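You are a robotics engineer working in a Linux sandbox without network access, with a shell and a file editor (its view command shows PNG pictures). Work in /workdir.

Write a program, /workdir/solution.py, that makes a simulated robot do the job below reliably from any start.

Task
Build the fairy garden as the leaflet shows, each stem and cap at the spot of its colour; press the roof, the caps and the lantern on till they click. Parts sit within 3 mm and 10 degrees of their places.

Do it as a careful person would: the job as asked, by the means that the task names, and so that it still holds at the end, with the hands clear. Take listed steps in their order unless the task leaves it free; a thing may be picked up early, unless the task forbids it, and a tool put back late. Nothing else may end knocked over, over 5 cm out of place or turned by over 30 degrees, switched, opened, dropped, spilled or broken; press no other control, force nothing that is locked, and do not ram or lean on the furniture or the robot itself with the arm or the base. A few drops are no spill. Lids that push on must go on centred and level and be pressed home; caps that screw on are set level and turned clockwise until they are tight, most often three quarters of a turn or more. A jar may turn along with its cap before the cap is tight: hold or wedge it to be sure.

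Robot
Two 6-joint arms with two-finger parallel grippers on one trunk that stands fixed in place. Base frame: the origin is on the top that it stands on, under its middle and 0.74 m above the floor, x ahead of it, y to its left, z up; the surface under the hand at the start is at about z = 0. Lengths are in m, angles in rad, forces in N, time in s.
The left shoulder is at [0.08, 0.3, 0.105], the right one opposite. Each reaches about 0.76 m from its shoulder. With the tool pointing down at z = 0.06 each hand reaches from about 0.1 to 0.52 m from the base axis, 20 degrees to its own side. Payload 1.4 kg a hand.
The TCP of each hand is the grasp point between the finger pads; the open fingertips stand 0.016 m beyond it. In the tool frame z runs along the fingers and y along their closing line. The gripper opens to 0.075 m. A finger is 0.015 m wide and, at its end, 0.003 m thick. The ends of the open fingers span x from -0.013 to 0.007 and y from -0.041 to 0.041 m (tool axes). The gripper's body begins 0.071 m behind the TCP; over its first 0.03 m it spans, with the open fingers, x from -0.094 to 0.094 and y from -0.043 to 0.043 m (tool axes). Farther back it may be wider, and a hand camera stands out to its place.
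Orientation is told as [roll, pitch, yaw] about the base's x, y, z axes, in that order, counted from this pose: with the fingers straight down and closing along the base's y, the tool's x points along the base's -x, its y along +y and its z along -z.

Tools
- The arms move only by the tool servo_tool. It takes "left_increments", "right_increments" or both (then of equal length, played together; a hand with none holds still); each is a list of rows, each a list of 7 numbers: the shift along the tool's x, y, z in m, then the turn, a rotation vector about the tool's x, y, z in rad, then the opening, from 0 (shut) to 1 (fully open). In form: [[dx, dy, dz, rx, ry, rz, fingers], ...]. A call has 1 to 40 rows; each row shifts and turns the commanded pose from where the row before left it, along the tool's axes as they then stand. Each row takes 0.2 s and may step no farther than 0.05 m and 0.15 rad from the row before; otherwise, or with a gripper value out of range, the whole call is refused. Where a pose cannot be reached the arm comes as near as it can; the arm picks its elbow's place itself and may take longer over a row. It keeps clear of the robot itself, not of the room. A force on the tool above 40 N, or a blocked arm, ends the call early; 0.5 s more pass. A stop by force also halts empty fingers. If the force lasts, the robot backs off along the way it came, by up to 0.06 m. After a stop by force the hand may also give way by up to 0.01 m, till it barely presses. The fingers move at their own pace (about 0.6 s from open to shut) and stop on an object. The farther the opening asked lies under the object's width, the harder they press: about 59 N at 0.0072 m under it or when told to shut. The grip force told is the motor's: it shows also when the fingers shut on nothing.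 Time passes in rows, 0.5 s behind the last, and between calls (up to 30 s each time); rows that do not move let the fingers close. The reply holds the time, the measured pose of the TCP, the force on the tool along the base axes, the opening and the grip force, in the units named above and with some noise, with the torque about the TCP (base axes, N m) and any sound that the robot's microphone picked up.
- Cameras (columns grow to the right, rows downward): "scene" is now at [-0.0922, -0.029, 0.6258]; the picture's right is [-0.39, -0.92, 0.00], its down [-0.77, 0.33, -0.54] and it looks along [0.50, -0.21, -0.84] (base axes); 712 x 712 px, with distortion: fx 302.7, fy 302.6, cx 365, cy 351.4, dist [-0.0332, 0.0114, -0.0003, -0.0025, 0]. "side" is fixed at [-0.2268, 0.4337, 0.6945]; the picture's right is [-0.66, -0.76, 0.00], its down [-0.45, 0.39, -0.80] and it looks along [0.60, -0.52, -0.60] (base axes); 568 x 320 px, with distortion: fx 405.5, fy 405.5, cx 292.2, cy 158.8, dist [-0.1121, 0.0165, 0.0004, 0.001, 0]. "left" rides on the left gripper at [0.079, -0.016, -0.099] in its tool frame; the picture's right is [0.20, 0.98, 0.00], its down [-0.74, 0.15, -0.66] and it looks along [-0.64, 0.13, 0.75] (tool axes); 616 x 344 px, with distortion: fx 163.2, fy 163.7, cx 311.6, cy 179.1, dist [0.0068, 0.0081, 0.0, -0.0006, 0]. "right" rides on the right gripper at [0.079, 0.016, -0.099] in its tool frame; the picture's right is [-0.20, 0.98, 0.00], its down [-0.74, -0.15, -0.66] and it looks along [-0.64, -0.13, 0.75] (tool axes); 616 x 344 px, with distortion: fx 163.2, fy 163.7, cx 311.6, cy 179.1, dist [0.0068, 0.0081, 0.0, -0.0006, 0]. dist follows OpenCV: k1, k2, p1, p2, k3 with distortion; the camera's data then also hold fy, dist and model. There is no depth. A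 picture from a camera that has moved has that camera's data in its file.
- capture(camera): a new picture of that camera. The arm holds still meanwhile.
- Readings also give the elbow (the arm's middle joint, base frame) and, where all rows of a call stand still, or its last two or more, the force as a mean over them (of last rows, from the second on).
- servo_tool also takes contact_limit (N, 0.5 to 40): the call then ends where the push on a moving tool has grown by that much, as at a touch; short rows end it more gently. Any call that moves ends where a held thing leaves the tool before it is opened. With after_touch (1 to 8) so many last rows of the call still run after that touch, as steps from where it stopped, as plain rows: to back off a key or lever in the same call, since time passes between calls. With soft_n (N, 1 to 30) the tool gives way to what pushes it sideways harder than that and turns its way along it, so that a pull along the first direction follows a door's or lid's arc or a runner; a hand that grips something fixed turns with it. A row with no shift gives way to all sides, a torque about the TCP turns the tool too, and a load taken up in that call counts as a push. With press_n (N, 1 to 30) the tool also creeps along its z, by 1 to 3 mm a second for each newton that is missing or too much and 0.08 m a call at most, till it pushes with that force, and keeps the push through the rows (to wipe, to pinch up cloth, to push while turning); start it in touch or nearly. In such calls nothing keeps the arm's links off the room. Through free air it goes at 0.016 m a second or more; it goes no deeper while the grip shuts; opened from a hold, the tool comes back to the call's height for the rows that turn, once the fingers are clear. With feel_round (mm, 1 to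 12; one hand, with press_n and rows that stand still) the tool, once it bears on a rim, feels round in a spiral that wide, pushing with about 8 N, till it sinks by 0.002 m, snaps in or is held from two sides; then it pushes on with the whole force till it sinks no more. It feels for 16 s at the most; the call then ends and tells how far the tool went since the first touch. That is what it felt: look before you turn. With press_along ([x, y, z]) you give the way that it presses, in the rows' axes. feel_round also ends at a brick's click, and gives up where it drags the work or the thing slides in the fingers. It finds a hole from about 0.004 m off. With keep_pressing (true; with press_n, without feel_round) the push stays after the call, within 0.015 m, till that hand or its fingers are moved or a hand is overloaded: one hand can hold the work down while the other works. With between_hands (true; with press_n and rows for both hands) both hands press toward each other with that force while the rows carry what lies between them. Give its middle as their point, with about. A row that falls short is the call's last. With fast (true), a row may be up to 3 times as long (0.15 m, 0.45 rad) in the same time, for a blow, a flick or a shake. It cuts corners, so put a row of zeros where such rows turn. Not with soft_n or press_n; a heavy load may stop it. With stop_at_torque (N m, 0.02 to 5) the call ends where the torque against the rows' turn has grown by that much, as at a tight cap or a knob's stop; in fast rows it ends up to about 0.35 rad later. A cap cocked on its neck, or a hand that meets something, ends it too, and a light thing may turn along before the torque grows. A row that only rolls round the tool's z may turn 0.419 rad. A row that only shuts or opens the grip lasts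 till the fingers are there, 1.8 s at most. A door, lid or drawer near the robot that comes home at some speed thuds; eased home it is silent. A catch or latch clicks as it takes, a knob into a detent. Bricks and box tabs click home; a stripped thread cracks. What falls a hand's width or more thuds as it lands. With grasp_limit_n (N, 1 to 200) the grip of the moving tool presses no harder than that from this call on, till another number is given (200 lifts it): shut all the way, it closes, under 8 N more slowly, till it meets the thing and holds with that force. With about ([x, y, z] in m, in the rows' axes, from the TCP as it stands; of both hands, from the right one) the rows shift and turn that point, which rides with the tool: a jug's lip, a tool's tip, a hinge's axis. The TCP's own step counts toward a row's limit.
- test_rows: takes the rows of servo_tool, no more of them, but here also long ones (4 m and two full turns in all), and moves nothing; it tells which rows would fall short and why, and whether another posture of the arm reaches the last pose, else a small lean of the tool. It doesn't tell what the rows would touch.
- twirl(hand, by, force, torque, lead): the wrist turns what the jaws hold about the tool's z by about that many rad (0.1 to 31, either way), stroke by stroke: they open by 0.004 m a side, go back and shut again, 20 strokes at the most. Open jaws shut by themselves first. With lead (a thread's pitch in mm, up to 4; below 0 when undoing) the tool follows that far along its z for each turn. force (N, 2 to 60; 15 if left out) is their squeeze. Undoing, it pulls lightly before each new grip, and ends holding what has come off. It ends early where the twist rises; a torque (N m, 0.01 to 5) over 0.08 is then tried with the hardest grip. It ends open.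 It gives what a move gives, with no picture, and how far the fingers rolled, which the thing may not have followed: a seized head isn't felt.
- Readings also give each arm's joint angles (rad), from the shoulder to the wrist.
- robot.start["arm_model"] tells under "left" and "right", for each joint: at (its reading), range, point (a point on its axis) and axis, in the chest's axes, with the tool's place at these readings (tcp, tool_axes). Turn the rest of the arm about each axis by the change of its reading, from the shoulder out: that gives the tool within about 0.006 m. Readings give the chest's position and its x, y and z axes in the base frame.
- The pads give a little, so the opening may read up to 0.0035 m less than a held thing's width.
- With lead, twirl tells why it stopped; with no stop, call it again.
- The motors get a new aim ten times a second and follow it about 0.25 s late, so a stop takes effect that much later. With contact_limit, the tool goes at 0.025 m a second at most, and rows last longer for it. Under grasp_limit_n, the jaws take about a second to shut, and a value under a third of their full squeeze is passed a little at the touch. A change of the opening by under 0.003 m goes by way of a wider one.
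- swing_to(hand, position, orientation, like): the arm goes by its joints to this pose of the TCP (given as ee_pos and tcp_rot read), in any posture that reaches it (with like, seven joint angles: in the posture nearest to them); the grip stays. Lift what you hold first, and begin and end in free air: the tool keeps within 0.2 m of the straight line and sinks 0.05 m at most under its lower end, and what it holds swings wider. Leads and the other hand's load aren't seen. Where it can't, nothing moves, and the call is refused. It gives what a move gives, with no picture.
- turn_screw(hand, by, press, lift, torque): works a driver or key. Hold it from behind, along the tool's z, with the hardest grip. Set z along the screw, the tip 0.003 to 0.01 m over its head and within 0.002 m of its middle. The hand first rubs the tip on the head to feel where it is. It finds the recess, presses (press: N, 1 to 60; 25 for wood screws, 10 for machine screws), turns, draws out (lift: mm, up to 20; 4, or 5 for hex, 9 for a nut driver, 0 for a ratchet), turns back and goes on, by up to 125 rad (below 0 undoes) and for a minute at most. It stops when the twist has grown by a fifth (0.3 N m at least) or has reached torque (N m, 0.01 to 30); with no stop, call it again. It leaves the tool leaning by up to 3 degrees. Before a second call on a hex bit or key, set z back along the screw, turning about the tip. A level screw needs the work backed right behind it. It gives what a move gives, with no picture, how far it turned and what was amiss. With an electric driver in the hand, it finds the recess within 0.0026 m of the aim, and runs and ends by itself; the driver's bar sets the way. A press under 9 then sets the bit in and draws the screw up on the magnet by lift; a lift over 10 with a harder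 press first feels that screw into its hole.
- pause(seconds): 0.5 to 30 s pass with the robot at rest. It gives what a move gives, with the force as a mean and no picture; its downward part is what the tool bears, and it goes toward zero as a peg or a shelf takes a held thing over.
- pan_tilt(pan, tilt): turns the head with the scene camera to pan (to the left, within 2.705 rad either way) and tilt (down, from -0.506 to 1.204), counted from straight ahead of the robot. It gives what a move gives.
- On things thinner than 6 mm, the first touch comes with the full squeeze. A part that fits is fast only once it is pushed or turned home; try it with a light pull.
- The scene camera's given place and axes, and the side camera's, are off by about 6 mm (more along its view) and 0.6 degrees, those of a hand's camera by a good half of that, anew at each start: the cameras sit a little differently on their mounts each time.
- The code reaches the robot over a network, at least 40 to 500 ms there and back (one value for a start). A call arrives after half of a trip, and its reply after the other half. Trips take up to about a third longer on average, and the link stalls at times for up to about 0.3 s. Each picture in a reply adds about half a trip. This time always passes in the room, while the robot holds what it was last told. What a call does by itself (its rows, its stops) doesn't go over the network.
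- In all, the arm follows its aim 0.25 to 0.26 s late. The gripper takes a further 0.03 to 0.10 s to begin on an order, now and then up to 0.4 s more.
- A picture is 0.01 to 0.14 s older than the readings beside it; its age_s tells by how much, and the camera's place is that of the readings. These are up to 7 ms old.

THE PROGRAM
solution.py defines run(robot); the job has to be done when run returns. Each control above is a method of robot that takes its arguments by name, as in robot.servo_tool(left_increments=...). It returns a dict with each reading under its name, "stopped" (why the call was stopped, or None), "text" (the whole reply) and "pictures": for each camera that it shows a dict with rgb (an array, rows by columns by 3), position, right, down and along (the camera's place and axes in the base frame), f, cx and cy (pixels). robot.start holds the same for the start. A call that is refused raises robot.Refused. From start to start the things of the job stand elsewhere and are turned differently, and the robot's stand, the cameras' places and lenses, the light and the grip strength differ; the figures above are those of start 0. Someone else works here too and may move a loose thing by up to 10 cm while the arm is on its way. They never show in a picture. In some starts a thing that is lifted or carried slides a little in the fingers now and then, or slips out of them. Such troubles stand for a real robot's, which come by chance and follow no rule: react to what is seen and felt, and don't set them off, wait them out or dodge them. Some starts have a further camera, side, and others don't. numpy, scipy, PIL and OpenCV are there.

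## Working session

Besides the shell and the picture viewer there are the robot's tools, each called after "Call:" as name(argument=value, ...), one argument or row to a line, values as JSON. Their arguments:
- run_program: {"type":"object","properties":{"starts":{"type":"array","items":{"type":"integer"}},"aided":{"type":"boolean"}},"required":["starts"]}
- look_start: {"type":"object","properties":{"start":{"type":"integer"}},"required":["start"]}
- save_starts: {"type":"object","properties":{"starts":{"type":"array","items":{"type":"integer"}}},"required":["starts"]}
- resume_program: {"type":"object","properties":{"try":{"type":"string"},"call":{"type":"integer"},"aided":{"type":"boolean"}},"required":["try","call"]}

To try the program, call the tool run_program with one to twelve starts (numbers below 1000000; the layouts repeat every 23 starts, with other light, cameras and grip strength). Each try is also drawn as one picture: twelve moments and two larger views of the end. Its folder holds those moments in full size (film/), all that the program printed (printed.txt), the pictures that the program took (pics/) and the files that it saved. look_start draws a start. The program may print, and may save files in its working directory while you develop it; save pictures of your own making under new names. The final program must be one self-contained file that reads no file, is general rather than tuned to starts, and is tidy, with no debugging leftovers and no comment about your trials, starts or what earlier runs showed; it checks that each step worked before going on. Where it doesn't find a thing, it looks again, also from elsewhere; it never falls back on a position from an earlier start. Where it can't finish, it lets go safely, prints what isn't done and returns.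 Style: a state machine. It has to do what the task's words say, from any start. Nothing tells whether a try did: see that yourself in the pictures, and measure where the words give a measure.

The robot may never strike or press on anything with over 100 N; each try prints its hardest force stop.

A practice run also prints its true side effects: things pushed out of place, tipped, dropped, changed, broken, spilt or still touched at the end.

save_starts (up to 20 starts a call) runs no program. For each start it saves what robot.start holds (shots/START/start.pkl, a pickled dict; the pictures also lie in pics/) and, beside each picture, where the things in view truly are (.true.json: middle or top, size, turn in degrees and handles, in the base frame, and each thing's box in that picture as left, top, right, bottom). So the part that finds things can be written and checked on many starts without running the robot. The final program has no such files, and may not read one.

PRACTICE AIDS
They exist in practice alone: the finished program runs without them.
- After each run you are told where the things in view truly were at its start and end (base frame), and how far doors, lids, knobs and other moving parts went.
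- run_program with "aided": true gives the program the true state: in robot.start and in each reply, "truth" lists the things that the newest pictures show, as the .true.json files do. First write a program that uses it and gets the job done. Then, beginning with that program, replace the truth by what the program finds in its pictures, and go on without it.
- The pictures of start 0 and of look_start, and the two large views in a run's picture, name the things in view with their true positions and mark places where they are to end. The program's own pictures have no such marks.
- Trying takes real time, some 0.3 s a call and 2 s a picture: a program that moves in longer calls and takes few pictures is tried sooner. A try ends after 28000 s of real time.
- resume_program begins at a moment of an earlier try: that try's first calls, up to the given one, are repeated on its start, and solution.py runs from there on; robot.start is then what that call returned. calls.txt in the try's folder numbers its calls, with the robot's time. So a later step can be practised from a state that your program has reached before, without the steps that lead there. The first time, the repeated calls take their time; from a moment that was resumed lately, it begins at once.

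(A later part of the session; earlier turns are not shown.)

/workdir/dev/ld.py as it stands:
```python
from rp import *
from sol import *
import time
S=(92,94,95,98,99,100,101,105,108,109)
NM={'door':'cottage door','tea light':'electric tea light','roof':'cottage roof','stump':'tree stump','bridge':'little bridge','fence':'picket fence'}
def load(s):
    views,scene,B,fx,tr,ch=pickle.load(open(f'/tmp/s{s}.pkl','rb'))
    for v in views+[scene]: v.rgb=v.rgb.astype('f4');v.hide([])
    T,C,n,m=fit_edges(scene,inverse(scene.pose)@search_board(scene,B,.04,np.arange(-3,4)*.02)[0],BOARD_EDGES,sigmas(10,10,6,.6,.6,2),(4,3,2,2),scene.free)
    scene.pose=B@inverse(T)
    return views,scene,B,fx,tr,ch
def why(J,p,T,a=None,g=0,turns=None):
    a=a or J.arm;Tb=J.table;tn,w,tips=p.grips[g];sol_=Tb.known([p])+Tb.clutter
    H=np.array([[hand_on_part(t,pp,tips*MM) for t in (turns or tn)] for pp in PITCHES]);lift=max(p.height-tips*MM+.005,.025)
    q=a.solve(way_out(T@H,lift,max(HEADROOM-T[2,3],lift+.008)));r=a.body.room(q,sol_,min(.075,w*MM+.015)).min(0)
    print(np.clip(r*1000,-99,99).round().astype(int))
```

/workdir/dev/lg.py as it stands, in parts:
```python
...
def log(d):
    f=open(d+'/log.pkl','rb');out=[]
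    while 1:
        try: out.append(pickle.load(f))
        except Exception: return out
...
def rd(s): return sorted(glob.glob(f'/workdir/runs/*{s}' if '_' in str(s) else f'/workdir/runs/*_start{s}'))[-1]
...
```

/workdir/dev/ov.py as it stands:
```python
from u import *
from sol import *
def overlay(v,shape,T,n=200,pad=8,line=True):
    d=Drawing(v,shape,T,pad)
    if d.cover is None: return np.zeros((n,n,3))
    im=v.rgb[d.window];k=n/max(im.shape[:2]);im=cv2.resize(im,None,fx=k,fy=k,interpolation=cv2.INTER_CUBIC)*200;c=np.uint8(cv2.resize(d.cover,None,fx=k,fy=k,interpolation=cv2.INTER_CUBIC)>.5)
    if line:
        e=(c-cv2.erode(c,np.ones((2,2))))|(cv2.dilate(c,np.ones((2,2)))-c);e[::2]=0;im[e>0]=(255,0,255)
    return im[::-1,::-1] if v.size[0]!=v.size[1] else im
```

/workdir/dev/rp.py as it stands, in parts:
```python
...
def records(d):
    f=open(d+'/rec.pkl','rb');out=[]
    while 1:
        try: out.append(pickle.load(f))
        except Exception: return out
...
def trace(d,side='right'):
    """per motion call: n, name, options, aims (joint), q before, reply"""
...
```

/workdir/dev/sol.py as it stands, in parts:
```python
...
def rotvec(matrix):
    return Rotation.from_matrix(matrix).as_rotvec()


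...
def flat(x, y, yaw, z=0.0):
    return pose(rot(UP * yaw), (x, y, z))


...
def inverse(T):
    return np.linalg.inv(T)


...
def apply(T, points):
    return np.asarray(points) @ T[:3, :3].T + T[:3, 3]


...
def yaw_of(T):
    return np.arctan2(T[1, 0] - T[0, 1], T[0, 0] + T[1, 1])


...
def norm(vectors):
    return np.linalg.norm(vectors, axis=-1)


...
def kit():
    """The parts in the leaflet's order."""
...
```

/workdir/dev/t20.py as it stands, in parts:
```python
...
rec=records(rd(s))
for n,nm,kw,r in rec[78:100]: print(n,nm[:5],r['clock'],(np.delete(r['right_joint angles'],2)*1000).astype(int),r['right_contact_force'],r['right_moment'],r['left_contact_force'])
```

```bash
cd /workdir/dev && export OMP_NUM_THREADS=1 OPENBLAS_NUM_THREADS=1 && python lg.py 116 lantern "blue cap"; python lg.py 118 "blue cap" stump "tea" upper; python lg.py 119,122,125 stump; python lg.py 125 "lamp post" "blue cap"; python lg.py 123 roof
```

```text
016_start116 
381 lantern r s-8 p-0.60 t60 r7/8 G o19.8(0.3 0.4 0.5|-0.7 -0.1 -0.2) M391 q1.04(5.6 -0.7 -0.0|0.0 0.0 0.0) M394 q1.11(1.2 -0.4 0.0|0.0 0.0 0.0) M399 q1.05(0.0 -0.0 0.0|0.0 0.0 0.0) 2.9<-0.4,-0.3> 3.2<-0.4,-0.3> 3.1<-0.1,-0.0> 3.0<-0.1,-0.0> 3.1<-0.3,0.7> 3.5<-0.3,0.7> 2.7<0.6,-1.3> 3.1<0.6,-1.3> 3.0<1.2,0.2> 3.0<1.2,0.2> 1.7<-0.8,1.2> 3.3<-0.8,1.2> 2.3<0.1,-1.5> 3.1<0.1,-1.5> 2.1<0.1,1.9> 3.5<0.1,1.9> 2.9<-2.1,0.1> 3.4<-2.1,0.1> 2.6<2.0,-1.3> 2.8<2.0,-1.3> 2.5<-2.0,1.9> 2.8<-2.0,1.9> 2.9<-0.8,-0.8> 3.0<-0.8,-0.8> 2.4<1.0,-3.2> 3.1<1.0,-3.2> 2.3<1.1,0.9> 2.6<1.1,0.9> !504 back_off it doesn't go in
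511 lantern r s-8 p0.00 t-0 r7/8 [rev lantern q0.99 6mm] G o19.0(0.5 0.3 0.8|0.3 -0.1 0.0) M520 q1.01(0.5 -0.5 -0.0|0.0 0.0 0.0) M523 q1.09(0.1 -0.2 0.0|-0.0 -0.0 0.0) M527 q1.08(-0.1 -0.0 -0.0|0.0 0.0 0.0) 4.1<-0.6,0.2> 7.2<-0.6,0.2> F7/-0.5 F12/-1.8C V q1.09(0.1 0.3 0.0|-0.0 0.0 0.8)
590 blue cap r s-11 p-0.75 t30 r5/9 G o27.7(-0.2 4.3 -1.1|-0.2 0.3 -0.2) M603 q1.01(6.2 -0.1 -0.0|-0.0 0.0 0.0) M606 q1.15(3.2 -0.2 0.0|0.0 0.0 0.0) M611 q1.14(0.0 -0.0 0.0|0.0 0.0 0.0) 2.9<0.1,-0.1> 4.2<0.1,-0.1> F7/3.7 F12/1.1 F18/0.5 F25/0.2 M622 q1.16(0.8 -0.2 0.0|0.0 0.0 -0.0) S(0.9 3.9 4.7) 3.4<0.4,0.3> 4.6<0.4,0.3> F7/4.2 F12/2.2 F18/1.6 F25/1.6 M639 q1.16(0.3 -0.2 0.0|0.0 -0.0 0.0) S(1.3 2.0 4.5) 3.2<-0.6,0.0> 4.8<-0.6,0.0> F7/2.4 F12/0.4 F18/-0.5 F25/-0.3 M658 q1.15(0.1 -0.1 0.0|0.0 0.0 -0.0) S(-0.6 2.5 4.5) 3.0<-0.5,-0.0> 4.3<-0.5,-0.0> F7/2.0 F12/0.2 F18/-0.1 F25/-0.1 M675 q1.15(-0.2 -0.1 0.0|0.0 -0.0 -0.0) S(-0.1 0.0 4.6) 2.7<-0.4,0.5> 5.1<-0.4,0.5> F7/3.1 F12/0.7 F18/-0.2 F25/-0.5 M694 q1.14(-0.1 -0.1 0.0|0.0 -0.0 0.0) S(-0.8 -0.0 4.5) 3.3<0.7,0.6> 4.8<0.7,0.6> F7/2.0 F12/0.5 F18/0.1 F25/0.1 M710 q1.15(-0.1 -0.0 0.0|0.0 -0.0 -0.0) S(1.2 1.2 4.7) 3.2<0.9,-1.0> 4.6<0.9,-1.0> F7/4.2 F12/1.4 F18/1.6 F25/1.9 M725 q1.14(-0.0 -0.0 0.0|0.0 -0.0 -0.0) S(-0.2 -1.5 4.4) 3.6<0.4,0.1> 5.0<0.4,0.1> F7/3.1 F12/0.3 F18/-0.2 F25/0.2 M740 q1.14(-0.1 -0.0 0.0|0.0 -0.0 -0.0) S(1.1 1.8 4.5) 3.6<0.9,0.4> 6.2<0.9,0.4> F7/0.4 F12/-1.2 F18/-1.2 F25/-0.8 M755 q1.13(-0.0 -0.1 0.0|0.0 -0.0 -0.0) S(1.6 0.6 4.4) 3.0<0.5,-0.2> 6.3<0.5,-0.2> F7/0.3 F12/-0.9 F18/-1.3 F25/-1.0 M770 q1.15(-0.1 -0.0 0.0|0.0 -0.0 -0.0) S(0.7 -1.2 4.4) 3.5<-0.4,0.9> 6.2<-0.4,0.9> F7/0.1 F12/-1.0 F18/-1.6 F25/-0.3 M785 q1.14(-0.1 -0.0 0.0|0.0 -0.0 -0.0) S(1.2 1.5 4.5) 3.4<-1.8,-1.2> 5.0<-1.8,-1.2> F7/2.3 F12/0.2 F18/0.2 F25/0.3 M803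 q1.12(0.2 -0.0 0.0|0.0 -0.0 -0.0) S(-2.7 -1.2 4.1) 3.5<0.5,0.3> 5.0<0.5,0.3> F7/2.3 F12/-0.0 F18/-0.4 F25/-0.2 M821 q1.14(-0.3 0.0 0.0|0.0 -0.0 -0.0) S(0.9 1.9 4.4) 2.5<-0.1,0.4> 4.4<-0.1,0.4> F7/3.3 F12/0.8 F18/-0.1 F25/-0.0 M837 q1.14(0.0 -0.0 0.0|0.0 -0.0 -0.0) S(-0.7 0.1 4.1) !838 back_off it doesn't go in
845 blue cap r s-9 p0.00 t105 r4/9 [rev blue cap q0.90 5mm] G o27.7(0.6 -0.3 0.1|-0.2 -0.0 0.3) M855 q1.02(0.8 -0.1 -0.0|0.0 0.0 0.0) M858 q1.14(-0.0 -0.1 -0.0|0.0 0.0 -0.0) M863 q1.10(-0.0 -0.0 -0.0|-0.0 0.0 -0.0) 2.7<0.0,-0.4> 5.9<0.0,-0.4> F7/-0.1 F12/-1.5 F18/-2.9C V q1.03(0.4 -0.0 0.0|0.0 -0.0 -0.0)
016_start118 
62 tea light r s-5 p-0.15 t150 r9/9 G o0.0(0.0 0.1 0.5|0.2 0.5 -0.1) !69 grasp not gripped
71 tea light r s-6 p-0.15 t-150 r9/9 [rev tea light q-3.06 8mm]
80 tea light r s-6 p-0.15 t-150 r9/9 G o32.0(-0.1 0.3 -0.5|-0.2 -0.0 0.0) M88 q0.94(2.1 0.1 0.0|0.0 0.0 -0.0) M91 q1.06(-0.9 0.2 0.0|0.0 0.0 -0.0) M95 q1.01(-0.1 0.0 -0.0|-0.0 -0.0 -0.0) 6.2<-0.3,-0.2> M99 q0.92(0.2 0.0 0.0|-0.0 -0.0 -0.0) S(-0.2 -0.0 0.2) V q0.98(0.2 0.0 0.0|-0.1 0.1 0.0)
127 upper storey r s-7 p-0.45 t135 r9/9 G o47.7(-0.5 0.6 -0.9|-0.0 -0.0 0.0) M136 q1.06(-0.1 0.4 -0.0|0.1 0.1 -1.4) !137 grasp stopped in row 13 (r !163 seek not found !187 seek not found !211 seek not found
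429 blue cap r s-11 p-0.75 t15 r5/9 G o28.8(-0.5 0.4 -0.1|-0.3 0.1 -0.3) M439 q1.03(4.7 -0.1 -0.0|-0.0 0.0 0.0) M442 q1.12(1.9 0.0 0.0|-0.0 0.0 -0.0) M446 q1.11(0.0 -0.0 0.0|0.0 0.0 0.0) 2.7<-0.4,0.0> 3.1<-0.4,0.0> 2.6<0.6,-0.5> 2.8<0.6,-0.5> 2.9<-0.1,1.1> 3.2<-0.1,1.1> 2.5<0.3,0.2> 2.7<0.3,0.2> 2.6<0.1,-1.4> 3.3<0.1,-1.4> 2.3<-0.9,1.8> 3.0<-0.9,1.8> 1.9<-1.1,-0.7> 2.3<-1.1,-0.7> 2.8<1.5,-1.3> 3.0<1.5,-1.3> 1.9<0.6,0.9> 2.5<0.6,0.9> 2.6<-1.8,0.5> 3.2<-1.8,0.5> 2.8<0.2,-2.5> 3.5<0.2,-2.5> 2.6<-0.3,2.9> 3.0<-0.3,2.9> 3.0<1.8,1.2> 3.2<1.8,1.2> 2.7<-1.3,-2.5> 3.2<-1.3,-2.5> !546 back_off it doesn't go in
553 blue cap r s-8 p-0.15 t60 r4/9 G o28.2(0.8 -1.1 -0.9|0.1 -0.2 0.4) M563 q1.03(-0.4 0.3 -0.0|0.0 0.0 -0.0) M566 q1.15(-0.0 0.1 -0.0|-0.0 0.0 -0.0) M571 q1.10(0.0 0.0 -0.0|0.0 0.0 -0.0) 2.7<0.5,0.4> 6.7<0.5,0.4> F7/-0.7 F12/-1.4 F18/-2.5C V q1.06(-0.1 -0.5 -0.0|0.0 -0.0 -0.0)
582 stump r s-8 p0.00 t105 r8/8 G o26.2(0.3 -0.7 0.6|-0.1 -0.3 0.2) M591 q0.94(-0.0 0.1 -0.0|-0.0 -0.0 -0.0) M594 q0.92(-0.0 0.1 0.0|-0.0 -0.0 -0.0) M599 q0.84(-0.1 0.0 -0.0|-0.0 -0.0 -0.0) 2.3<0.4,-0.3> 2.4<0.4,-0.3> 2.0<-0.3,0.7> 3.2<-0.3,0.7> 2.0<-0.3,-0.4> 2.1<-0.3,-0.4> 2.0<0.2,-1.6> 2.2<0.2,-1.6> 2.3<-0.2,1.4> 3.9<-0.2,1.4> 2.0<1.5,0.4> 2.1<1.5,0.4> 2.2<-1.4,0.7> 3.5<-1.4,0.7> 2.1<1.9,-0.4> 2.1<1.9,-0.4> 2.1<-0.9,-0.7> 2.3<-0.9,-0.7> 1.8<1.5,-1.5> 1.8<1.5,-1.5> 2.5<0.7,2.1> 2.8<0.7,2.1> 2.5<-0.3,2.5> 3.5<-0.3,2.5> 1.3<-0.1,-2.4> 2.0<-1.9,2.2> 2.1<-1.9,2.2> !705 back_off it doesn't go in
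016_start119 
439 stump r s-7 p-0.60 t60 r9/9 G o24.7(-0.3 1.0 -0.9|0.6 -0.0 0.1) M450 q0.97(-1.1 0.1 -0.0|-0.0 -0.0 0.0) M453 q0.92(0.7 0.2 -0.0|0.0 0.0 -0.0) M457 q0.86(-0.1 0.0 -0.0|0.0 -0.0 -0.0) 0.1<-0.3,-1.0> -0.9<0.2,0.4> 0.0<-0.3,0.2> -0.5<1.1,1.2> -0.9<0.5,-0.3> -0.4<-1.1,-0.7> -0.6<-0.2,1.5> 4.2<-1.1,-2.2> 7.8<-1.1,-2.2> F5/2.6 F10/2.0 M508 q0.85(-2.0 0.1 -0.0|-0.0 0.0 0.0) S(-2.7 -4.2 2.7) 0.0<-0.9,-2.7> -0.8<1.1,-0.5> -1.0<-1.9,0.7> -0.5<0.8,2.0> -0.7<0.6,-2.1> -0.1<-1.9,-1.6> !545 back_off it doesn't go in
552 stump r s-7 p-0.15 t135 r7/9 [rev stump q0.98 7mm] G o25.7(-3.5 0.1 0.6|-0.2 0.1 -0.4) M564 q1.00(-0.6 0.0 -0.0|-0.0 -0.0 -0.0) M567 q0.99(-0.1 0.3 -0.0|0.0 -0.0 -0.0) M572 q0.92(-0.1 0.0 -0.0|0.0 -0.0 -0.0) 4.8<-0.2,-0.1> F5/1.4 F10/1.0 M580 q0.93(-0.1 -0.1 -0.0|0.0 -0.0 -0.0) S(-0.4 -1.0 1.3) V q0.99(-0.2 0.1 0.0|0.1 0.0 0.0)
016_start122 
555 stump r s-10 p-0.75 t30 r9/9 !562 grasp the arm was held up
564 stump r s-15 p-0.60 t-0 r4/9 G o25.1(-0.2 4.2 -4.0|-0.7 0.2 -0.1) M577 q0.84(3.4 -0.1 -0.0|-0.0 0.0 0.0) M580 q1.01(5.1 -0.3 0.0|0.0 0.0 0.0) M585 q0.87(0.0 -0.0 0.0|0.0 0.0 0.0) 3.7<1.0,0.7> 5.7<1.0,0.7> F5/4.5 F10/2.7 M596 q0.81(-0.3 -0.1 0.0|0.0 -0.0 0.0) S(3.5 1.0 4.9) 4.2<-0.2,0.2> F5/4.4 F10/4.0 M607 q0.82(-0.1 -0.2 0.0|0.0 0.0 0.0) S(1.4 1.0 5.2) 3.5<-0.3,-0.2> 5.1<-0.3,-0.2> F5/4.6 F10/4.0 M619 q0.81(0.0 -0.1 0.0|0.0 0.0 0.0) S(1.0 0.9 5.2) 3.3<-0.0,-0.1> 5.8<-0.0,-0.1> F5/4.1 F10/3.1 M630 q0.81(-0.1 -0.1 0.0|0.0 -0.0 0.0) S(3.6 -0.5 5.1) 3.9<-0.5,-0.5> 5.5<-0.5,-0.5> F5/4.5 F10/4.0 M645 q0.81(-0.0 -0.1 0.0|0.0 -0.0 0.0) S(0.6 0.0 6.5) 3.1<-1.0,0.2> 5.3<-1.0,0.2> F5/4.3 F10/3.9 M657 q0.80(-0.1 -0.1 0.0|0.0 0.0 0.0) S(-0.5 0.1 5.7) 2.5<-0.6,-0.3> 4.9<-0.6,-0.3> F5/4.4 F10/4.0 M668 q0.81(-0.1 -0.1 0.0|0.0 0.0 0.0) S(0.2 0.3 5.2) 3.1<-0.9,-1.2>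 4.8<-0.9,-1.2> F5/5.1 F10/4.4 M680 q0.81(0.0 -0.0 0.0|0.0 -0.0 0.0) S(1.1 -1.5 5.9) 4.1<-1.5,-0.5> 6.2<-1.5,-0.5> F5/4.4 F10/3.1 M695 q0.80(-0.1 -0.1 0.0|0.0 -0.0 0.0) S(1.2 1.2 5.2) 4.5<-0.6,-1.4> F5/4.4 F10/3.5 M709 q0.79(-0.0 -0.0 0.0|0.0 0.0 0.0) S(0.3 0.4 6.5) 3.0<-1.9,-1.0> 5.1<-1.9,-1.0> F5/4.6 F10/3.5 M720 q0.81(-0.1 -0.0 0.0|0.0 -0.0 0.0) S(-0.9 -1.4 5.1) 3.9<-1.9,0.3> 4.9<-1.9,0.3> F5/4.3 F10/3.8 M732 q0.80(0.0 -0.0 0.0|0.0 -0.0 0.0) S(1.2 -0.4 5.9) 4.1<-1.6,0.2> 5.1<-1.6,0.2> F5/4.5 F10/3.2 M745 q0.82(-0.2 -0.0 0.0|0.0 -0.0 0.0) S(0.6 -0.9 5.5) 3.7<-1.3,0.3> 5.3<-1.3,0.3> F5/4.5 F10/4.3 M756 q0.81(0.1 0.0 -0.0|0.0 -0.0 0.0) S(2.5 -2.2 5.9) !757 back_off it doesn't go in
764 stump r s-8 p0.00 t75 r8/8 [rev stump q0.89 7mm] G o24.9(0.3 -1.9 -1.1|0.3 0.3 0.3) M773 q0.97(0.8 -0.1 -0.0|-0.0 -0.0 -0.0) M776 q0.94(0.1 0.0 0.0|0.0 -0.0 -0.0) M780 q0.92(-0.1 -0.0 -0.0|0.0 0.0 -0.0) 2.7<0.2,0.5> 6.4<0.2,0.5> F5/1.6 F10/-0.4 M788 q1.00(-0.0 -0.0 0.0|0.0 0.0 -0.0) S(-0.2 0.7 -0.5) V q0.97(0.1 0.2 0.0|0.1 -0.0 0.0)
016_start125 
827 stump r s-8 p-0.60 t45 r9/9 G o24.2(-0.2 0.5 -0.6|0.4 0.0 -0.0) M835 q0.96(1.6 0.1 0.0|0.0 -0.0 -0.0) M838 q0.99(0.6 0.0 -0.0|0.0 0.0 -0.0) M843 q0.88(-0.1 0.0 -0.0|0.0 -0.0 -0.0) 1.4<0.1,0.2> 0.9<-0.3,-0.5> 1.0<2.4,0.1> 0.9<0.7,0.2> 1.7<-1.4,0.3> 4.7<-1.4,0.3> F5/2.2 F10/1.2 M880 q0.92(-2.2 0.0 -0.0|0.0 0.0 0.0) S(-4.1 -2.2 2.2) 1.1<-1.7,0.2> 0.8<-1.4,-1.3> 1.4<-0.1,1.2> 0.1<1.2,1.5> 0.8<0.8,-1.2> 0.5<-0.6,0.3> 0.8<-0.6,-1.5> 0.2<2.1,1.4> 0.3<-3.0,-0.5> !929 back_off it doesn't go in
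936 stump r s-11 p-0.45 t15 r9/7 G o24.8(-1.0 -0.6 -1.3|0.0 0.2 0.1) M947 q1.00(2.0 0.0 -0.0|0.0 0.0 0.0) M950 q1.08(0.3 0.0 -0.0|0.0 0.0 -0.0) M954 q0.97(-0.2 0.0 -0.0|0.0 0.0 -0.0) 4.5<-0.3,-0.2> F5/1.3 F10/0.5 M960 q1.05(-0.9 -0.0 -0.0|-0.0 -0.0 -0.0) S(-1.8 -0.9 0.9) V q0.96(-0.1 -0.0 0.0|0.0 -0.1 0.0)
016_start125 
270 lamp post r s-8 p-0.75 t60 r9/8 G o10.4(-0.2 1.1 -0.1|0.0 0.1 0.1) M280 q1.03(0.0 0.2 -0.0|-0.0 0.0 -0.0) M283 q1.05(0.3 0.0 -0.0|-0.0 0.0 -0.0) M288 q1.02(0.0 0.0 -0.0|-0.0 -0.0 -0.0) 2.0<0.5,0.2> 3.4<0.5,0.2> 1.1<-0.2,0.4> 1.9<-0.1,-0.5> 3.3<-0.1,-0.5> 5.3<0.7,-0.9> F5/0.4 M313 q0.98(-3.5 0.5 0.0|-0.0 0.0 -0.0) S(1.9 -4.5 1.7) 1.6<0.9,-1.3> 2.1<0.9,-1.3> 0.9<-1.0,1.6> 0.1<-1.4,0.1> 0.5<0.6,1.2> 1.1<-0.8,-1.7> 1.8<2.1,0.4> 1.5<2.1,0.4> 1.6<1.6,-1.6> 1.9<1.6,-1.6> 0.9<-1.0,1.9> 0.7<0.8,-2.2> 0.7<-1.1,-0.5> !378 back_off it doesn't go in
385 lamp post r s-10 p-0.45 t15 r9/9 G o10.4(-0.7 -0.7 -0.9|-0.1 0.2 0.2) M392 q1.07(1.4 0.2 -0.0|0.1 -0.0 -0.0) M395 q0.98(-0.2 -0.1 -0.0|-0.1 0.0 -0.0) M400 q0.90(0.1 0.0 0.0|-0.0 -0.0 -0.0) 1.2<-0.3,0.3> 4.0<0.0,0.0> 8.0<0.0,0.0> F5/0.9 F10/0.1 M413 q0.94(-2.4 0.1 -0.0|-0.0 0.0 -0.0) S(-0.5 -3.0 0.3) V q0.86(-2.0 -0.2 -0.0|0.0 0.3 -0.0)
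581 blue cap r s-8 p-0.60 t30 r5/9 G o28.7(0.0 -0.4 -0.6|0.0 -0.0 -0.1) M591 q1.04(2.9 -0.0 -0.0|-0.0 0.0 0.0) M594 q1.17(0.5 0.0 -0.0|-0.0 0.0 -0.0) M598 q1.15(-0.0 0.0 -0.0|-0.0 -0.0 -0.0) 5.5<0.0,-0.3> F7/0.2 F12/-0.1 F18/-0.2 F25/-0.2 M609 q1.11(-0.6 0.1 -0.0|-0.0 0.0 -0.0) S(-0.8 -1.1 1.6) 3.3<0.1,0.2> 6.1<0.1,0.2> F7/0.4 F12/0.4 F18/0.5 F25/0.4 M627 q1.10(-0.1 0.1 -0.0|-0.0 0.0 -0.0) S(-0.5 0.3 1.3) 3.7<0.5,0.3> 5.9<0.5,0.3> F7/0.8 F12/0.8 F18/0.9 F25/0.9 M643 q1.10(-0.0 0.1 -0.0|-0.0 0.0 -0.0) S(0.5 0.5 1.2) 4.7<0.3,-0.0> F7/1.0 F12/1.0 F18/1.0 F25/1.0 M663 q1.10(0.1 0.0 -0.0|-0.0 0.0 -0.0) S(-0.6 0.8 1.0) 3.8<0.2,-0.7> 6.1<0.2,-0.7> F7/0.6 F12/0.6 F18/0.1 F25/0.2 M680 q1.12(-0.1 0.0 -0.0|-0.0 0.0 0.0) S(-0.1 -0.0 1.3) 5.7<0.2,-0.9> F7/0.9 F12/0.9 F18/1.0 F25/0.8 M699 q1.12(0.1 0.0 -0.0|-0.0 0.0 0.0) S(0.1 -1.6 2.0) 1.3<1.5,0.9> 4.5<0.8,1.8> F7/1.3 F12/1.4 F18/1.3 F25/1.3 M720 q1.11(-0.1 0.0 -0.0|-0.0 0.0 0.0) S(0.3 -0.2 1.3) 1.2<0.1,1.8> 4.7<-1.6,-0.8> F7/1.8 F12/1.5 F18/1.7 F25/1.6 M744 q1.12(-0.0 -0.0 -0.0|-0.0 0.0 0.0) S(-1.1 -0.5 1.2) 1.5<1.7,-0.9> 3.9<-1.6,-1.9> 6.2<-1.6,-1.9> F7/0.5 F12/0.5 F18/0.5 F25/0.5 M767 q1.12(-0.0 0.0 -0.0|-0.0 0.0 0.0) S(-0.6 0.1 1.4) 4.7<-2.0,-2.6> F7/1.5 F12/1.5 F18/1.5 F25/1.4 M783 q1.12(0.1 0.0 -0.0|-0.0 0.0 -0.0) S(-1.3 -1.1 1.8) 1.3<1.1,2.4> !791 back_off it doesn't go in
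798 blue cap r s-10 p-0.45 t-15 r5/9 G o28.8(-1.0 -0.8 1.1|0.3 0.4 0.3) M807 q1.02(2.6 0.1 -0.0|0.0 0.0 0.0) M810 q1.08(0.5 0.2 -0.0|0.0 0.0 -0.0) M815 q1.10(-0.0 0.0 -0.0|0.0 0.0 -0.0) 4.5<-0.2,0.1> F7/1.1 F12/0.7 F18/-1.5C V q1.10(-0.5 0.4 -0.0|0.0 0.0 -0.0)
016_start123 
148 roof r s-6 p-0.45 t135 r9/9 G o17.8(2.6 -0.4 1.3|-0.2 0.8 0.0) M159 q1.07(-0.6 0.3 -0.0|0.1 -0.0 0.0) M162 q1.14(-0.5 -0.0 -0.0|-0.0 -0.0 0.0) M168 q1.13(0.0 -0.0 0.0|-0.0 -0.0 0.0) 2.1<0.3,-1.3> 2.8<0.3,-1.3> 2.3<0.1,0.3> 3.0<0.1,0.3> 1.7<-1.9,-0.6> 1.9<-1.9,-0.6> 2.2<-0.4,-0.2> 2.9<-0.4,-0.2> 1.5<-0.6,0.8> 1.8<0.3,0.1> 1.8<0.3,0.1> 1.6<1.1,-0.7> 2.3<1.1,-0.7> 2.2<0.8,0.5> 2.2<0.8,0.5> 1.0<-0.3,3.0> 1.6<-0.1,1.1> 1.7<-0.1,1.1> 1.7<0.4,-1.3> 2.6<0.4,-1.3> 1.9<-0.6,-0.6> 2.9<-0.6,-0.6> 2.4<-1.1,3.1> 3.3<-1.1,3.1> 1.3<-1.9,0.3> !287 back_off it doesn't go in
294 roof r s-7 p-0.15 t90 r9/9 G o17.4(0.6 -0.2 2.5|0.6 0.5 0.4) M305 q1.14(-0.6 0.5 -0.0|0.2 0.0 -0.0) M308 q1.10(-0.3 0.1 -0.0|0.1 0.0 -0.0) M313 q1.10(-0.1 0.0 0.0|0.0 0.0 -0.0) 6.4<1.2,-0.1> F7/-0.7 F12/-1.9C V q1.09(-0.2 -2.0 0.0|-0.3 0.2 -0.0)
```

```bash
cd /workdir/dev && export OMP_NUM_THREADS=1 OPENBLAS_NUM_THREADS=1 && cat > tr.py <<'E'
# believed vs true poses
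from lg import *
K={p.name:p for p in kit()}
def tname(n): return NM.get(n,'toadstool cap' if 'cap' in n else n)
def truths(d):
    return {n:r.get('truth') or [] for n,nm,kw,r in records(d) if nm in('capture','start')}
def tboard(T):
    b=[x for x in T if x['name']=='garden base']
    return flat(*b[0]['centre'][:2],np.radians(b[0]['yaw'])) if b else None
def err(T,name,P,B):
    """true middle minus believed middle, in believed frame, by way of the board"""
    Bt=tboard(T)
    if Bt is None: return None
    c=apply(P,K[name].middle);c_=[(apply(B@inverse(Bt),x['centre']),x) for x in T if x['name']==tname(name)]
    if not c_: return None
    p,x=min(c_,key=lambda e:norm(e[0]-c))
    return (p-c,x) if norm(p-c)<.03 else None
def detail(s,name,a=0,b=1e9):
    d=rd(s);TR=truths(d);B=None;nm=None;L=log(d)
    B=[e for e in L if e['tag']=='sight'][0]['old']
    for e in L:
        t=e['tag']
        if t=='state': nm=e['name']
        if t=='sight' and e['board'] is not None: B=e['board']
        if nm!=name or not a<=e['call']<=b: continue
        if t in('measure','above','verify'):
            r=err(TR.get(e['call'],[]),name,e['T'],B);R=(e['T']@e.get('pinch',np.eye(4)))[:3,:3]
            print(e['call'],t,r and ((r[0]@R*1000).round(1),'tilt',r[1]['tilt']))
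        if t=='probe': print(e['call'],'   probe',(e['at']*1000).round(1),e['force'],np.degrees(rotvec(e['part'][:3,:3]@flat(0,0,-yaw_of(e['part']))[:3,:3])).round(1))
if __name__=='__main__': detail(sys.argv[1],sys.argv[2],*map(int,sys.argv[3:]))
E
python tr.py 118 stump 0 660; python tr.py 116 lantern 0 430;  python tr.py 116 "blue cap" 0 630; python tr.py 119 stump 0 480;  python tr.py 122 stump 0 620; python tr.py 125 "blue cap" 0 630;python tr.py 125 "lamp post" 0 320
```

```text
584 above (array([-0.1, -0.4, -0.1]), 'tilt', 0)
591 measure (array([-0. ,  1.9, -0.1]), 'tilt', 0)
594 measure (array([-1.3,  0.2,  1.4]), 'tilt', 1)
599 measure (array([-1.6,  0.3,  2.5]), 'tilt', 2)
601    probe [ 0.5 -1.2  7.7] [-1.9 -0.4  1.6] [-1.2 -0.7  0. ]
602    probe [ 0.6 -1.3  7.6] [-2.4 -2.2  4. ] [-1.2 -0.7  0. ]
610    probe [ 0.  -0.1  8. ] [-2.5 -1.2  1.4] [-0.8 -0.7 -0. ]
611    probe [-0.1  0.1  6.8] [-0.3 -1.4  3.1] [-0.9 -0.7  0. ]
617    probe [-0.  -1.1  8. ] [-2.  -1.3  2.8] [-1.8 -1.   0. ]
618    probe [-0.1 -1.2  7.9] [-3.3 -2.3  3.4] [-1.8 -1.1  0. ]
622    probe [ 0.3 -2.3  8. ] [-3.1 -1.   3.6] [-2.  -1.1  0. ]
623    probe [ 0.3 -2.2  7.8] [-0.9 -2.   4.3] [-2.  -1.1 -0. ]
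629    probe [0.  0.7 7.7] [-1.3 -0.9  2.2] [-1.3 -0.8  0. ]
630    probe [0.2 0.3 6.1] [-2.3 -1.   1.8] [-1.6 -0.9  0. ]
637    probe [ 1.8 -0.6  8. ] [-2.7 -2.5  1.5] [-1.4 -0.8  0. ]
638    probe [ 1.8 -0.5  7.9] [-1.7 -1.9  4.9] [-1.4 -0.8  0. ]
642    probe [-1.2 -0.   7.8] [-1.3 -2.1  0.6] [-1.4 -0.   0. ]
643    probe [-1.   0.5  6.5] [-0.2 -0.7  3.5] [-1.5 -0.2  0. ]
652    probe [ 2.1 -1.2  7.9] [-1.9 -1.4  3.7] [-1.1 -1.   0. ]
653    probe [ 2.2 -1.1  7.9] [-1.8 -2.   4.1] [-1.1 -1.1  0. ]
660    probe [-0.8 -1.3  7.9] [-0.9 -3.   2.2] [-1.2 -0.4 -0. ]
383 above None
391 measure None
394 measure None
399 measure None
400    probe [-0.4 -0.9  4.1] [-1.3 -3.1 -0.2] [-1.6 -1.3  0. ]
401    probe [-2.1  0.6  3.8] [-2.  -3.5  0.6] [-1.4 -1.2  0. ]
406    probe [ 0.2 -0.6  3.9] [-2.4 -1.   1.7] [-1. -1. -0.]
407    probe [-1.5  0.4  4. ] [-1.2 -2.5  1.4] [-0.8 -0.8  0. ]
412    probe [0.4 0.9 3.9] [-1.8 -2.2 -0.2] [-1.6 -2.   0. ]
413    probe [-0.8  2.3  3.5] [-2.2 -2.3  1.3] [-1.5 -2.  -0. ]
420    probe [ 1.2 -1.4  4.3] [-2.3  1.  -0.3] [-1.  -1.6 -0. ]
421    probe [-0.3  0.   3.9] [-2.7 -2.1  1.4] [-0.9 -1.5  0. ]
428    probe [1.7 0.1 4. ] [-1.8 -2.5  0.5] [-2.  -1.6  0. ]
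429    probe [0.6 1.4 4. ] [-3.6 -2.5 -0.1] [-1.9 -1.6  0. ]
592 above None
603 measure None
606 measure None
611 measure None
612    probe [ 0.1 -1.   4.1] [-3.4 -1.1  0. ] [-2.   0.3 -0. ]
613    probe [ 0.3 -0.4  2.8] [-3.6 -0.8  1.8] [-2.3  0.3  0. ]
622 measure None
629    probe [ 0.7 -0.6  3.6] [-2.2  0.3 -0.2] [-2.  -0.4  0. ]
630    probe [ 1.2 -0.6  2.4] [-4.1  1.3  2.1] [-2.5 -0.5  0. ]
441 above (array([ 0.4,  2.2, -1.1]), 'tilt', 0)
450 measure (array([ 3.7, -1. , -1.1]), 'tilt', 1)
453 measure (array([ 2.9, -0.1, -1.6]), 'tilt', 1)
457 measure (array([ 2.8,  0.2, -1.5]), 'tilt', 0)
462    probe [-0.4  0.1  9.9] [-6.3  1.3  4.8] [-1.3  0.2 -0. ]
466    probe [ 0.3  1.4 10.9] [-6.7  0.6  4.5] [-1.3  0.3 -0. ]
471    probe [-0.8  0.8 10. ] [-6.1  1.7  5.6] [-0.8  0.3 -0. ]
477    probe [ 1.2  2.4 10.5] [-6.7  2.5  6.1] [-0.9  0.2 -0. ]
557 above (array([-2. ,  0.7,  0.5]), 'tilt', 0)
566 above (array([-2.6,  1.9,  0.5]), 'tilt', 0)
577 measure (array([-4.2,  2.6,  3.5]), 'tilt', 0)
580 measure (array([-7.6,  1.4,  5. ]), 'tilt', 1)
585 measure (array([-8.2,  1. ,  4.7]), 'tilt', 0)
590    probe [-0.  -1.6  6.3] [-0.9  2.1  0.1] [-1.9  1.7  0. ]
591    probe [-0.1 -2.2  4.3] [-1.6  3.8  2. ] [-2.8  2.  -0. ]
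596 measure (array([-7.8,  1.1,  4.8]), 'tilt', 2)
602    probe [-1.1 -1.6  5.8] [-0.8  1.1  0.3] [-1.9  0.9  0. ]
607 measure (array([-7.6,  1.1,  4.8]), 'tilt', 1)
613    probe [-1.3 -1.6  6.5] [-1.5  1.3 -0.5] [-1.7  1.3 -0. ]
614    probe [-1.8 -1.9  4.9] [-5.1  1.6  1.6] [-2.3  1.5 -0. ]
619 measure (array([-7.4,  1.9,  4.7]), 'tilt', 1)
583 above None
591 measure None
594 measure None
598 measure None
599    probe [-0.8 -1.6  1.5] [-1.7 -1.4  1.1] [-2.8  0.8 -0. ]
609 measure None
616    probe [-0.5 -0.4  3.7] [-1.3  0.2  0.9] [-1.6  0.6 -0. ]
617    probe [-0.6 -0.4  0.9] [-1.9  1.3  1.9] [-2.3  0.9 -0. ]
627 measure None
272 above (array([ 3. , -0.4,  0.6]), 'tilt', 0)
280 measure (array([ 1. , -1.8,  0.6]), 'tilt', 0)
283 measure (array([ 0.4, -0.4, -0.6]), 'tilt', 1)
288 measure (array([-0. , -0. , -0.4]), 'tilt', 0)
289    probe [ 0.6 -0.4  8. ] [-5.5 -3.4  1.9] [-1.6 -0.9  0. ]
290    probe [ 1.1 -1.2  6.6] [-7.3 -1.9  2.7] [-2.  -1.2 -0. ]
295    probe [0.3 1.2 8.9] [-4.9 -2.6  2.6] [-1.6 -0.8 -0. ]
301    probe [ 0.4 -0.7  8.1] [-5.3 -1.2  2.6] [-1.3 -0.9  0. ]
302    probe [ 0.9 -1.2  6.7] [-5.4 -3.4  3.2] [-1.6 -1.2  0. ]
308    probe [ 1.7 -1.6  4.7] [-3.  -0.5 -0.5] [-2.  -1.5 -0. ]
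313 measure (array([ 3.9, -0.1, -0.7]), 'tilt', 2)
318    probe [ 0.8 -1.4  8.4] [-5.  -1.9  2.3] [-1. -1.  0.]
319    probe [ 0.6 -1.   7.9] [-4.7 -2.5  2.1] [-1.2 -1.2  0. ]
```

```bash
cd /workdir/dev && export OMP_NUM_THREADS=1 OPENBLAS_NUM_THREADS=1 && cat > t32.py <<'E'
from tr import *
import collections
rows=collections.defaultdict(list)
for s in range(115,127):
    d=rd(s);TR=truths(d);L=log(d);B=None
    for e in L:
        t=e['tag']
        if t=='state': st=e['state']
        if t=='grip': H=e['hold'];p=np.arcsin(H[2,0]);first=True
        if t=='grasp': G=e['tool']
        if t=='sight' and e['board'] is not None: B=e['board']
        if t=='measure' and st=='align' and first:
            first=False
            r=err(TR.get(e['call'],[]),e['name'],e['T'],B)
            if r: rows[e['name']].append((s,p,norm(G[:2,3]-(.06,-.3)),*(r[0]@(e['T']@e['pinch'])[:3,:3]*1000)))
for n,R in rows.items():
    R=np.array(R);k=np.tan(np.arctan2(.079,.112)-R[:,1])
    print('%-13s'%n,'x+kz',' '.join('%4.1f'%v for v in R[:,3]+k*R[:,5]),'| y sd %.1f'%R[:,4].std(),'| z',' '.join('%4.1f'%v for v in R[:,5]))
A=np.concatenate([np.array(R) for R in rows.values()])
for p in np.unique(A[:,1].round(2)):
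    m=A[:,1].round(2)==p;print(p,m.sum(),'z',A[m,5].mean().round(1),A[m,5].std().round(1),'x',A[m,3].mean().round(1),A[m,3].std().round(1))
for lo in np.arange(.1,.65,.08):
    m=(A[:,2]>lo)&(A[:,2]<lo+.08)
    if m.any(): print('r',lo.round(2),m.sum(),A[m,5].mean().round(1),A[m,5].std().round(1))
for s,a,b in((125,599,612),(116,612,625),(125,816,825),(116,864,875)):
    T,ch=trace(rd(s))
    for c in T:
        if a<=c['n']<=b: print(c['n'],((c['aims'][-1]-c['q'])*1000).round(),c['r']['right_contact_force'],c['r']['right_moment'],c['r']['text'][:50].replace('\n',' '))
    print(c['q'])
E
python t32.py
```

```text
door          x+kz -1.8  0.5 -0.6 -2.1  0.4  0.9  0.3  0.1  0.6  0.5  0.2 -0.2 | y sd 0.4 | z  0.5  1.7  0.7 -0.8  0.6  2.2  0.6  1.7  1.4  1.0  1.7  1.9
tea light     x+kz -0.6 -0.2 -0.0 -0.9 -0.6  0.7 -0.1 -1.3 -0.5 -1.3 -0.9 | y sd 0.4 | z  0.3  0.3  1.1 -0.1  0.5  1.2  0.2  0.4  0.8  0.9  0.7
lower storey  x+kz  0.2  0.4  0.5  0.3  0.1  0.8  1.7 -0.3  0.6 -0.1 -0.3 -0.8 | y sd 0.4 | z  0.8  0.8  0.1 -0.1  0.4  0.8  0.5  1.2  0.8  0.1  1.1  0.7
upper storey  x+kz -0.1  0.3 -0.1  0.2 -0.2  1.3 -0.8  0.7  0.8 -1.0 -0.3 | y sd 0.3 | z  0.2  1.4 -0.1  0.9 -0.3  0.5  0.9  0.6  0.7 -0.3  0.7
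roof          x+kz  3.6  8.7  3.9  4.5  9.2  5.3  5.6  4.5  3.1  4.0  3.1  5.3 | y sd 0.5 | z -0.1  3.0  0.4 -0.0  1.0  0.7  2.1  0.2  1.1  0.1 -0.5  1.8
chimney pot   x+kz  0.3  1.3 -0.1  0.5  1.4  0.5  0.5  0.4  1.0 -1.3 -0.0 | y sd 0.5 | z  0.7  2.4  0.8  0.4  1.3  0.2  1.3  1.1  1.0 -0.3  0.8
lamp post     x+kz -0.5 -0.6  0.2  0.5 -2.8  2.0 -0.3 -0.5 -0.4 -1.7  0.2 -0.1 | y sd 0.4 | z  0.1  1.4  0.5  1.4 -0.3  0.5  0.2  0.2  0.3 -0.4  0.6  0.8
tall stem     x+kz  0.4  0.5  1.6  2.2  0.3  0.5  1.1  1.0  1.5  1.4  0.3 -0.0 | y sd 0.4 | z -0.6  1.5  0.4  1.1 -0.8  0.0  0.1  1.3  0.6  0.0 -0.4 -0.1
medium stem   x+kz  0.8  0.5  1.4  1.5  1.7 -0.1  1.6  1.6  1.0  1.5  1.1  0.8 | y sd 0.4 | z -0.3  1.9  0.5  1.0 -0.6 -0.1  0.6  1.7 -0.3 -0.4 -0.6  0.6
short stem    x+kz  0.6  0.3  1.2  6.7  0.9  1.0 -0.0  1.7  1.1  1.9  1.0  1.8 | y sd 0.4 | z -0.2  1.0  0.9  2.5 -0.6  0.3 -0.1  2.1  0.3  0.2 -0.1  0.6
stump         x+kz -1.1  0.2 -1.3 -0.1  0.4 -2.0  4.4  1.3  0.8  0.9 -2.6 -0.5  0.9 | y sd 0.5 | z -1.0  2.5 -1.5 -1.4  0.6 -0.0  4.7  1.6  0.9  0.4 -1.6 -0.7  0.8
bridge        x+kz -0.1 -0.3  0.6 -0.1  0.3 -0.1  0.0 -0.6 | y sd 0.3 | z  0.9  0.9 -0.1  0.1  0.7 -0.0  0.4 -1.2
fence         x+kz -0.5  0.8 -0.4 -0.5  0.1 -0.1 -0.1 -1.1  0.7 -0.1  1.0 -0.1 -4.0  0.7 -0.6 -0.3  0.4  0.1  0.2 -0.1 | y sd 0.5 | z  0.6  0.9  0.5  0.7  1.6  1.6  0.8  0.2  1.3  1.0  1.2  0.9 -1.0  1.3  0.4  1.9  1.5  2.1  2.3  2.4
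purple cap    x+kz  0.2  1.4  1.2  2.2 | y sd 0.4 | z  0.3  0.5 -0.2  0.3
-0.75 7 z 0.5 0.9 x -0.6 2.7
-0.6 10 z 0.4 1.7 x -0.8 3.1
-0.45 21 z 0.7 0.9 x 0.9 2.1
-0.3 33 z 0.7 0.7 x -0.5 1.2
-0.15 76 z 0.6 0.7 x -0.2 1.1
0.0 6 z 1.6 0.7 x -0.6 0.9
0.15 9 z 0.5 0.9 x -0.3 0.5
r 0.1 5 0.5 0.3
r 0.18 15 0.6 0.5
r 0.26 29 0.8 0.9
r 0.34 55 0.6 0.8
r 0.42 41 0.7 0.8
r 0.5 14 0.5 1.5
r 0.58 3 0.7 0.2
599 [-3.  3. -1. -1. -0. -2.] [-1.7, -1.4, 1.1] [0.07, 0.02, 0.12] clock: 894.5 left_ee_pos: [0.151, 0.4425, 0.1857] 
600 [-1.  7. 25. 57. -4. -0.] [-0.7, -1.2, 2.0] [0.0, 0.0, 0.07] clock: 895.4 left_ee_pos: [0.151, 0.4425, 0.1857] 
602 [ 2. 27. 45. 92. -9.  0.] [0.1, -0.6, 2.4] [-0.06, -0.13, 0.03] clock: 897.0 left_ee_pos: [0.151, 0.4425, 0.1857] 
604 [  2.  41.  70. 139. -14.  -1.] [2.1, -0.6, 2.8] [-0.07, -0.12, 0.0] clock: 898.5 left_ee_pos: [0.151, 0.4424, 0.1857] 
606 [  1.  58.  98. 192. -19.   2.] [2.3, 2.3, 0.6] [-0.06, -0.12, -0.06] clock: 900.0 left_ee_pos: [0.151, 0.4425, 0.1857] 
608 [-0. -1. -4.  1. -2.  0.] [-2.4, 0.7, -2.9] [0.01, 0.01, 0.0] clock: 901.8 left_ee_pos: [0.151, 0.4425, 0.1857] 
610 [-2. -0. -4.  0.  0. -0.] [1.7, -1.7, 0.0] [0.01, 0.01, 0.0] clock: 903.7 left_ee_pos: [0.151, 0.4425, 0.1857] 
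611 [ -2.   4.  -8. -14.  -4.  -5.] [0.9, -2.9, -2.1] [0.02, 0.01, 0.09] clock: 905.5 left_ee_pos: [0.151, 0.4425, 0.1857] 
612 [ 2. -2. -2. -7.  0. -1.] [-0.9, -0.3, -1.8] [0.01, 0.0, 0.03] clock: 907.2 left_ee_pos: [0.151, 0.4425, 0.1857] 
[-1.096 -0.438  1.724  1.506  1.573  0.009]
612 [-4. 11. -3.  0. -2. -0.] [-3.4, -1.1, 0.0] [-0.01, 0.09, 0.05] clock: 1044.1 left_ee_pos: [0.1503, 0.4428, 0.1864
613 [-0. 19. -3.  6. -1.  0.] [-3.6, -0.8, 1.8] [0.06, 0.06, 0.02] clock: 1046.0 left_ee_pos: [0.1503, 0.4428, 0.1864
614 [ 3.  6.  2. 10. -0.  1.] [0.0, 0.2, 2.1] [0.02, -0.01, -0.05] clock: 1047.6 left_ee_pos: [0.1503, 0.4428, 0.1864
615 [  3.  12.  29.  82. -28.   1.] [1.5, 1.6, 6.2] [-0.12, -0.06, -0.07] clock: 1048.9 left_ee_pos: [0.1503, 0.4428, 0.1864
616 [ -5.  21.  51. 136. -55.  -1.] [1.4, -2.7, 9.3] [-0.23, -0.11, 0.07] clock: 1050.2 left_ee_pos: [0.1503, 0.4428, 0.1864
617 [ -3.  39.  78. 208. -84.  -1.] [2.1, -0.4, 12.2] [-0.18, -0.25, -0.04] clock: 1051.5 left_ee_pos: [0.1503, 0.4428, 0.1864
619 [ -11.   57.  110.  287. -124.   -2.] [0.9, -5.2, 13.2] [-0.13, -0.11, 0.15] clock: 1053.8 left_ee_pos: [0.1503, 0.4428, 0.1864
621 [ 4.  3. -1. 15. -3. -2.] [-2.0, 0.7, -0.6] [0.0, -0.01, -0.02] clock: 1055.9 left_ee_pos: [0.1503, 0.4428, 0.1864
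623 [-2.  5. -2.  0.  0. -1.] [-0.4, -0.2, 0.2] [-0.01, -0.01, -0.03] clock: 1057.8 left_ee_pos: [0.1503, 0.4428, 0.1864
624 [-2. -4. -3. -3.  0.  0.] [-1.9, -0.5, -2.1] [0.01, -0.02, 0.01] clock: 1059.7 left_ee_pos: [0.1503, 0.4428, 0.1864
[-0.534  0.867  0.974  0.99   1.578  0.037]
816 [ -2. -11.  -3.   7.  -0.  -1.] [1.6, 0.1, -0.9] [-0.02, -0.05, 0.04] clock: 1152.6 left_ee_pos: [0.151, 0.4424, 0.1857]
817 [ 1. -2. -4.  5.  0. -2.] [0.5, 0.0, -0.6] [-0.04, -0.01, -0.03] clock: 1154.4 left_ee_pos: [0.151, 0.4424, 0.1857]
818 [-0. -2. -3. -0.  0. -2.] [0.7, 0.5, -0.5] [0.04, 0.02, 0.01] clock: 1156.1 left_ee_pos: [0.151, 0.4424, 0.1857]
819 [ 0.  9. -1. -4.  1.  2.] [-0.6, 0.7, 1.2] [-0.01, 0.01, -0.02] clock: 1157.9 left_ee_pos: [0.151, 0.4424, 0.1857]
820 [-0. -0. -0. -6. -0.  0.] [2.1, -0.3, 0.0] [0.04, 0.04, 0.04] clock: 1159.3 left_ee_pos: [0.151, 0.4424, 0.1857]
821 [-1. 13. 22. 26. -1. -2.] [2.4, -0.5, 5.5] [0.03, -0.05, 0.04] clock: 1160.5 left_ee_pos: [0.151, 0.4424, 0.1857]
822 [ 0. 25. 39. 47.  2. -1.] [1.0, 0.0, 8.0] [-0.03, -0.07, 0.03] clock: 1161.6 left_ee_pos: [0.151, 0.4424, 0.1857]
823 [-2. 36. 57. 76.  2. -2.] [1.6, -2.2, 13.9] [-0.13, -0.19, 0.05] clock: 1162.8 left_ee_pos: [0.151, 0.4424, 0.1857]
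824 [-0.  3. -3.  6. -3.  3.] [-1.5, -0.8, 0.5] [0.0, -0.01, 0.04] clock: 1164.0 left_ee_pos: [0.151, 0.4424, 0.1857]
825 [ 2. -2. -3.  0.  0. -0.] [-1.2, -0.2, -0.6] [-0.02, -0.02, 0.0] clock: 1165.5 left_ee_pos: [0.151, 0.4424, 0.1857]
[-1.096 -0.438  1.724  1.506  1.573  0.009]
864 [-0. -1. -3. -1.  1. -0.] [1.3, 0.2, -0.3] [-0.01, 0.02, -0.02] clock: 1405.2 left_ee_pos: [0.1503, 0.4428, 0.1864
865 [ 1. 19. -5.  0. -1. -1.] [-3.2, 1.1, 1.8] [0.02, 0.04, 0.03] clock: 1407.1 left_ee_pos: [0.1503, 0.4428, 0.1864
866 [-1. 16. -4. -0. -0.  0.] [-2.6, 1.5, 0.0] [0.06, 0.04, -0.01] clock: 1409.0 left_ee_pos: [0.1503, 0.4428, 0.1864
867 [  2.  13.  12. -19.  -3.  -0.] [-0.5, -0.1, 3.6] [0.05, 0.1, 0.02] clock: 1410.3 left_ee_pos: [0.1503, 0.4428, 0.1864
868 [  0.  23.  24. -55.  -3.   0.] [0.6, -0.7, 8.9] [-0.01, 0.1, 0.04] clock: 1411.6 left_ee_pos: [0.1503, 0.4428, 0.1864
869 [  1.  41.  35. -84.  -4.  -0.] [-0.3, -0.1, 14.4] [0.01, 0.04, -0.04] clock: 1412.9 left_ee_pos: [0.1503, 0.4428, 0.1864
870 [-0.  1. -2. -4. -1. -1.] [3.1, -0.6, 2.5] [-0.03, -0.01, 0.03] clock: 1414.0 left_ee_pos: [0.1503, 0.4428, 0.1864
871 [-0. -2. -2. -1. -0. -0.] [-1.0, -0.1, -0.1] [0.0, 0.02, 0.03] clock: 1415.8 left_ee_pos: [0.1503, 0.4428, 0.1864
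872 [  1. -14.   5.   0.  -0.   1.] [0.8, -1.9, -0.5] [0.01, 0.02, 0.0] clock: 1418.5 left_ee_pos: [0.1503, 0.4428, 0.1864
874 [ -2.  10. -25.  14.  -4.  -1.] [4.5, -2.7, 2.0] [0.0, 0.05, 0.02] clock: 1422.3 left_ee_pos: [0.1503, 0.4428, 0.1864
[-0.534  0.867  0.974  0.99   1.578  0.037]
```

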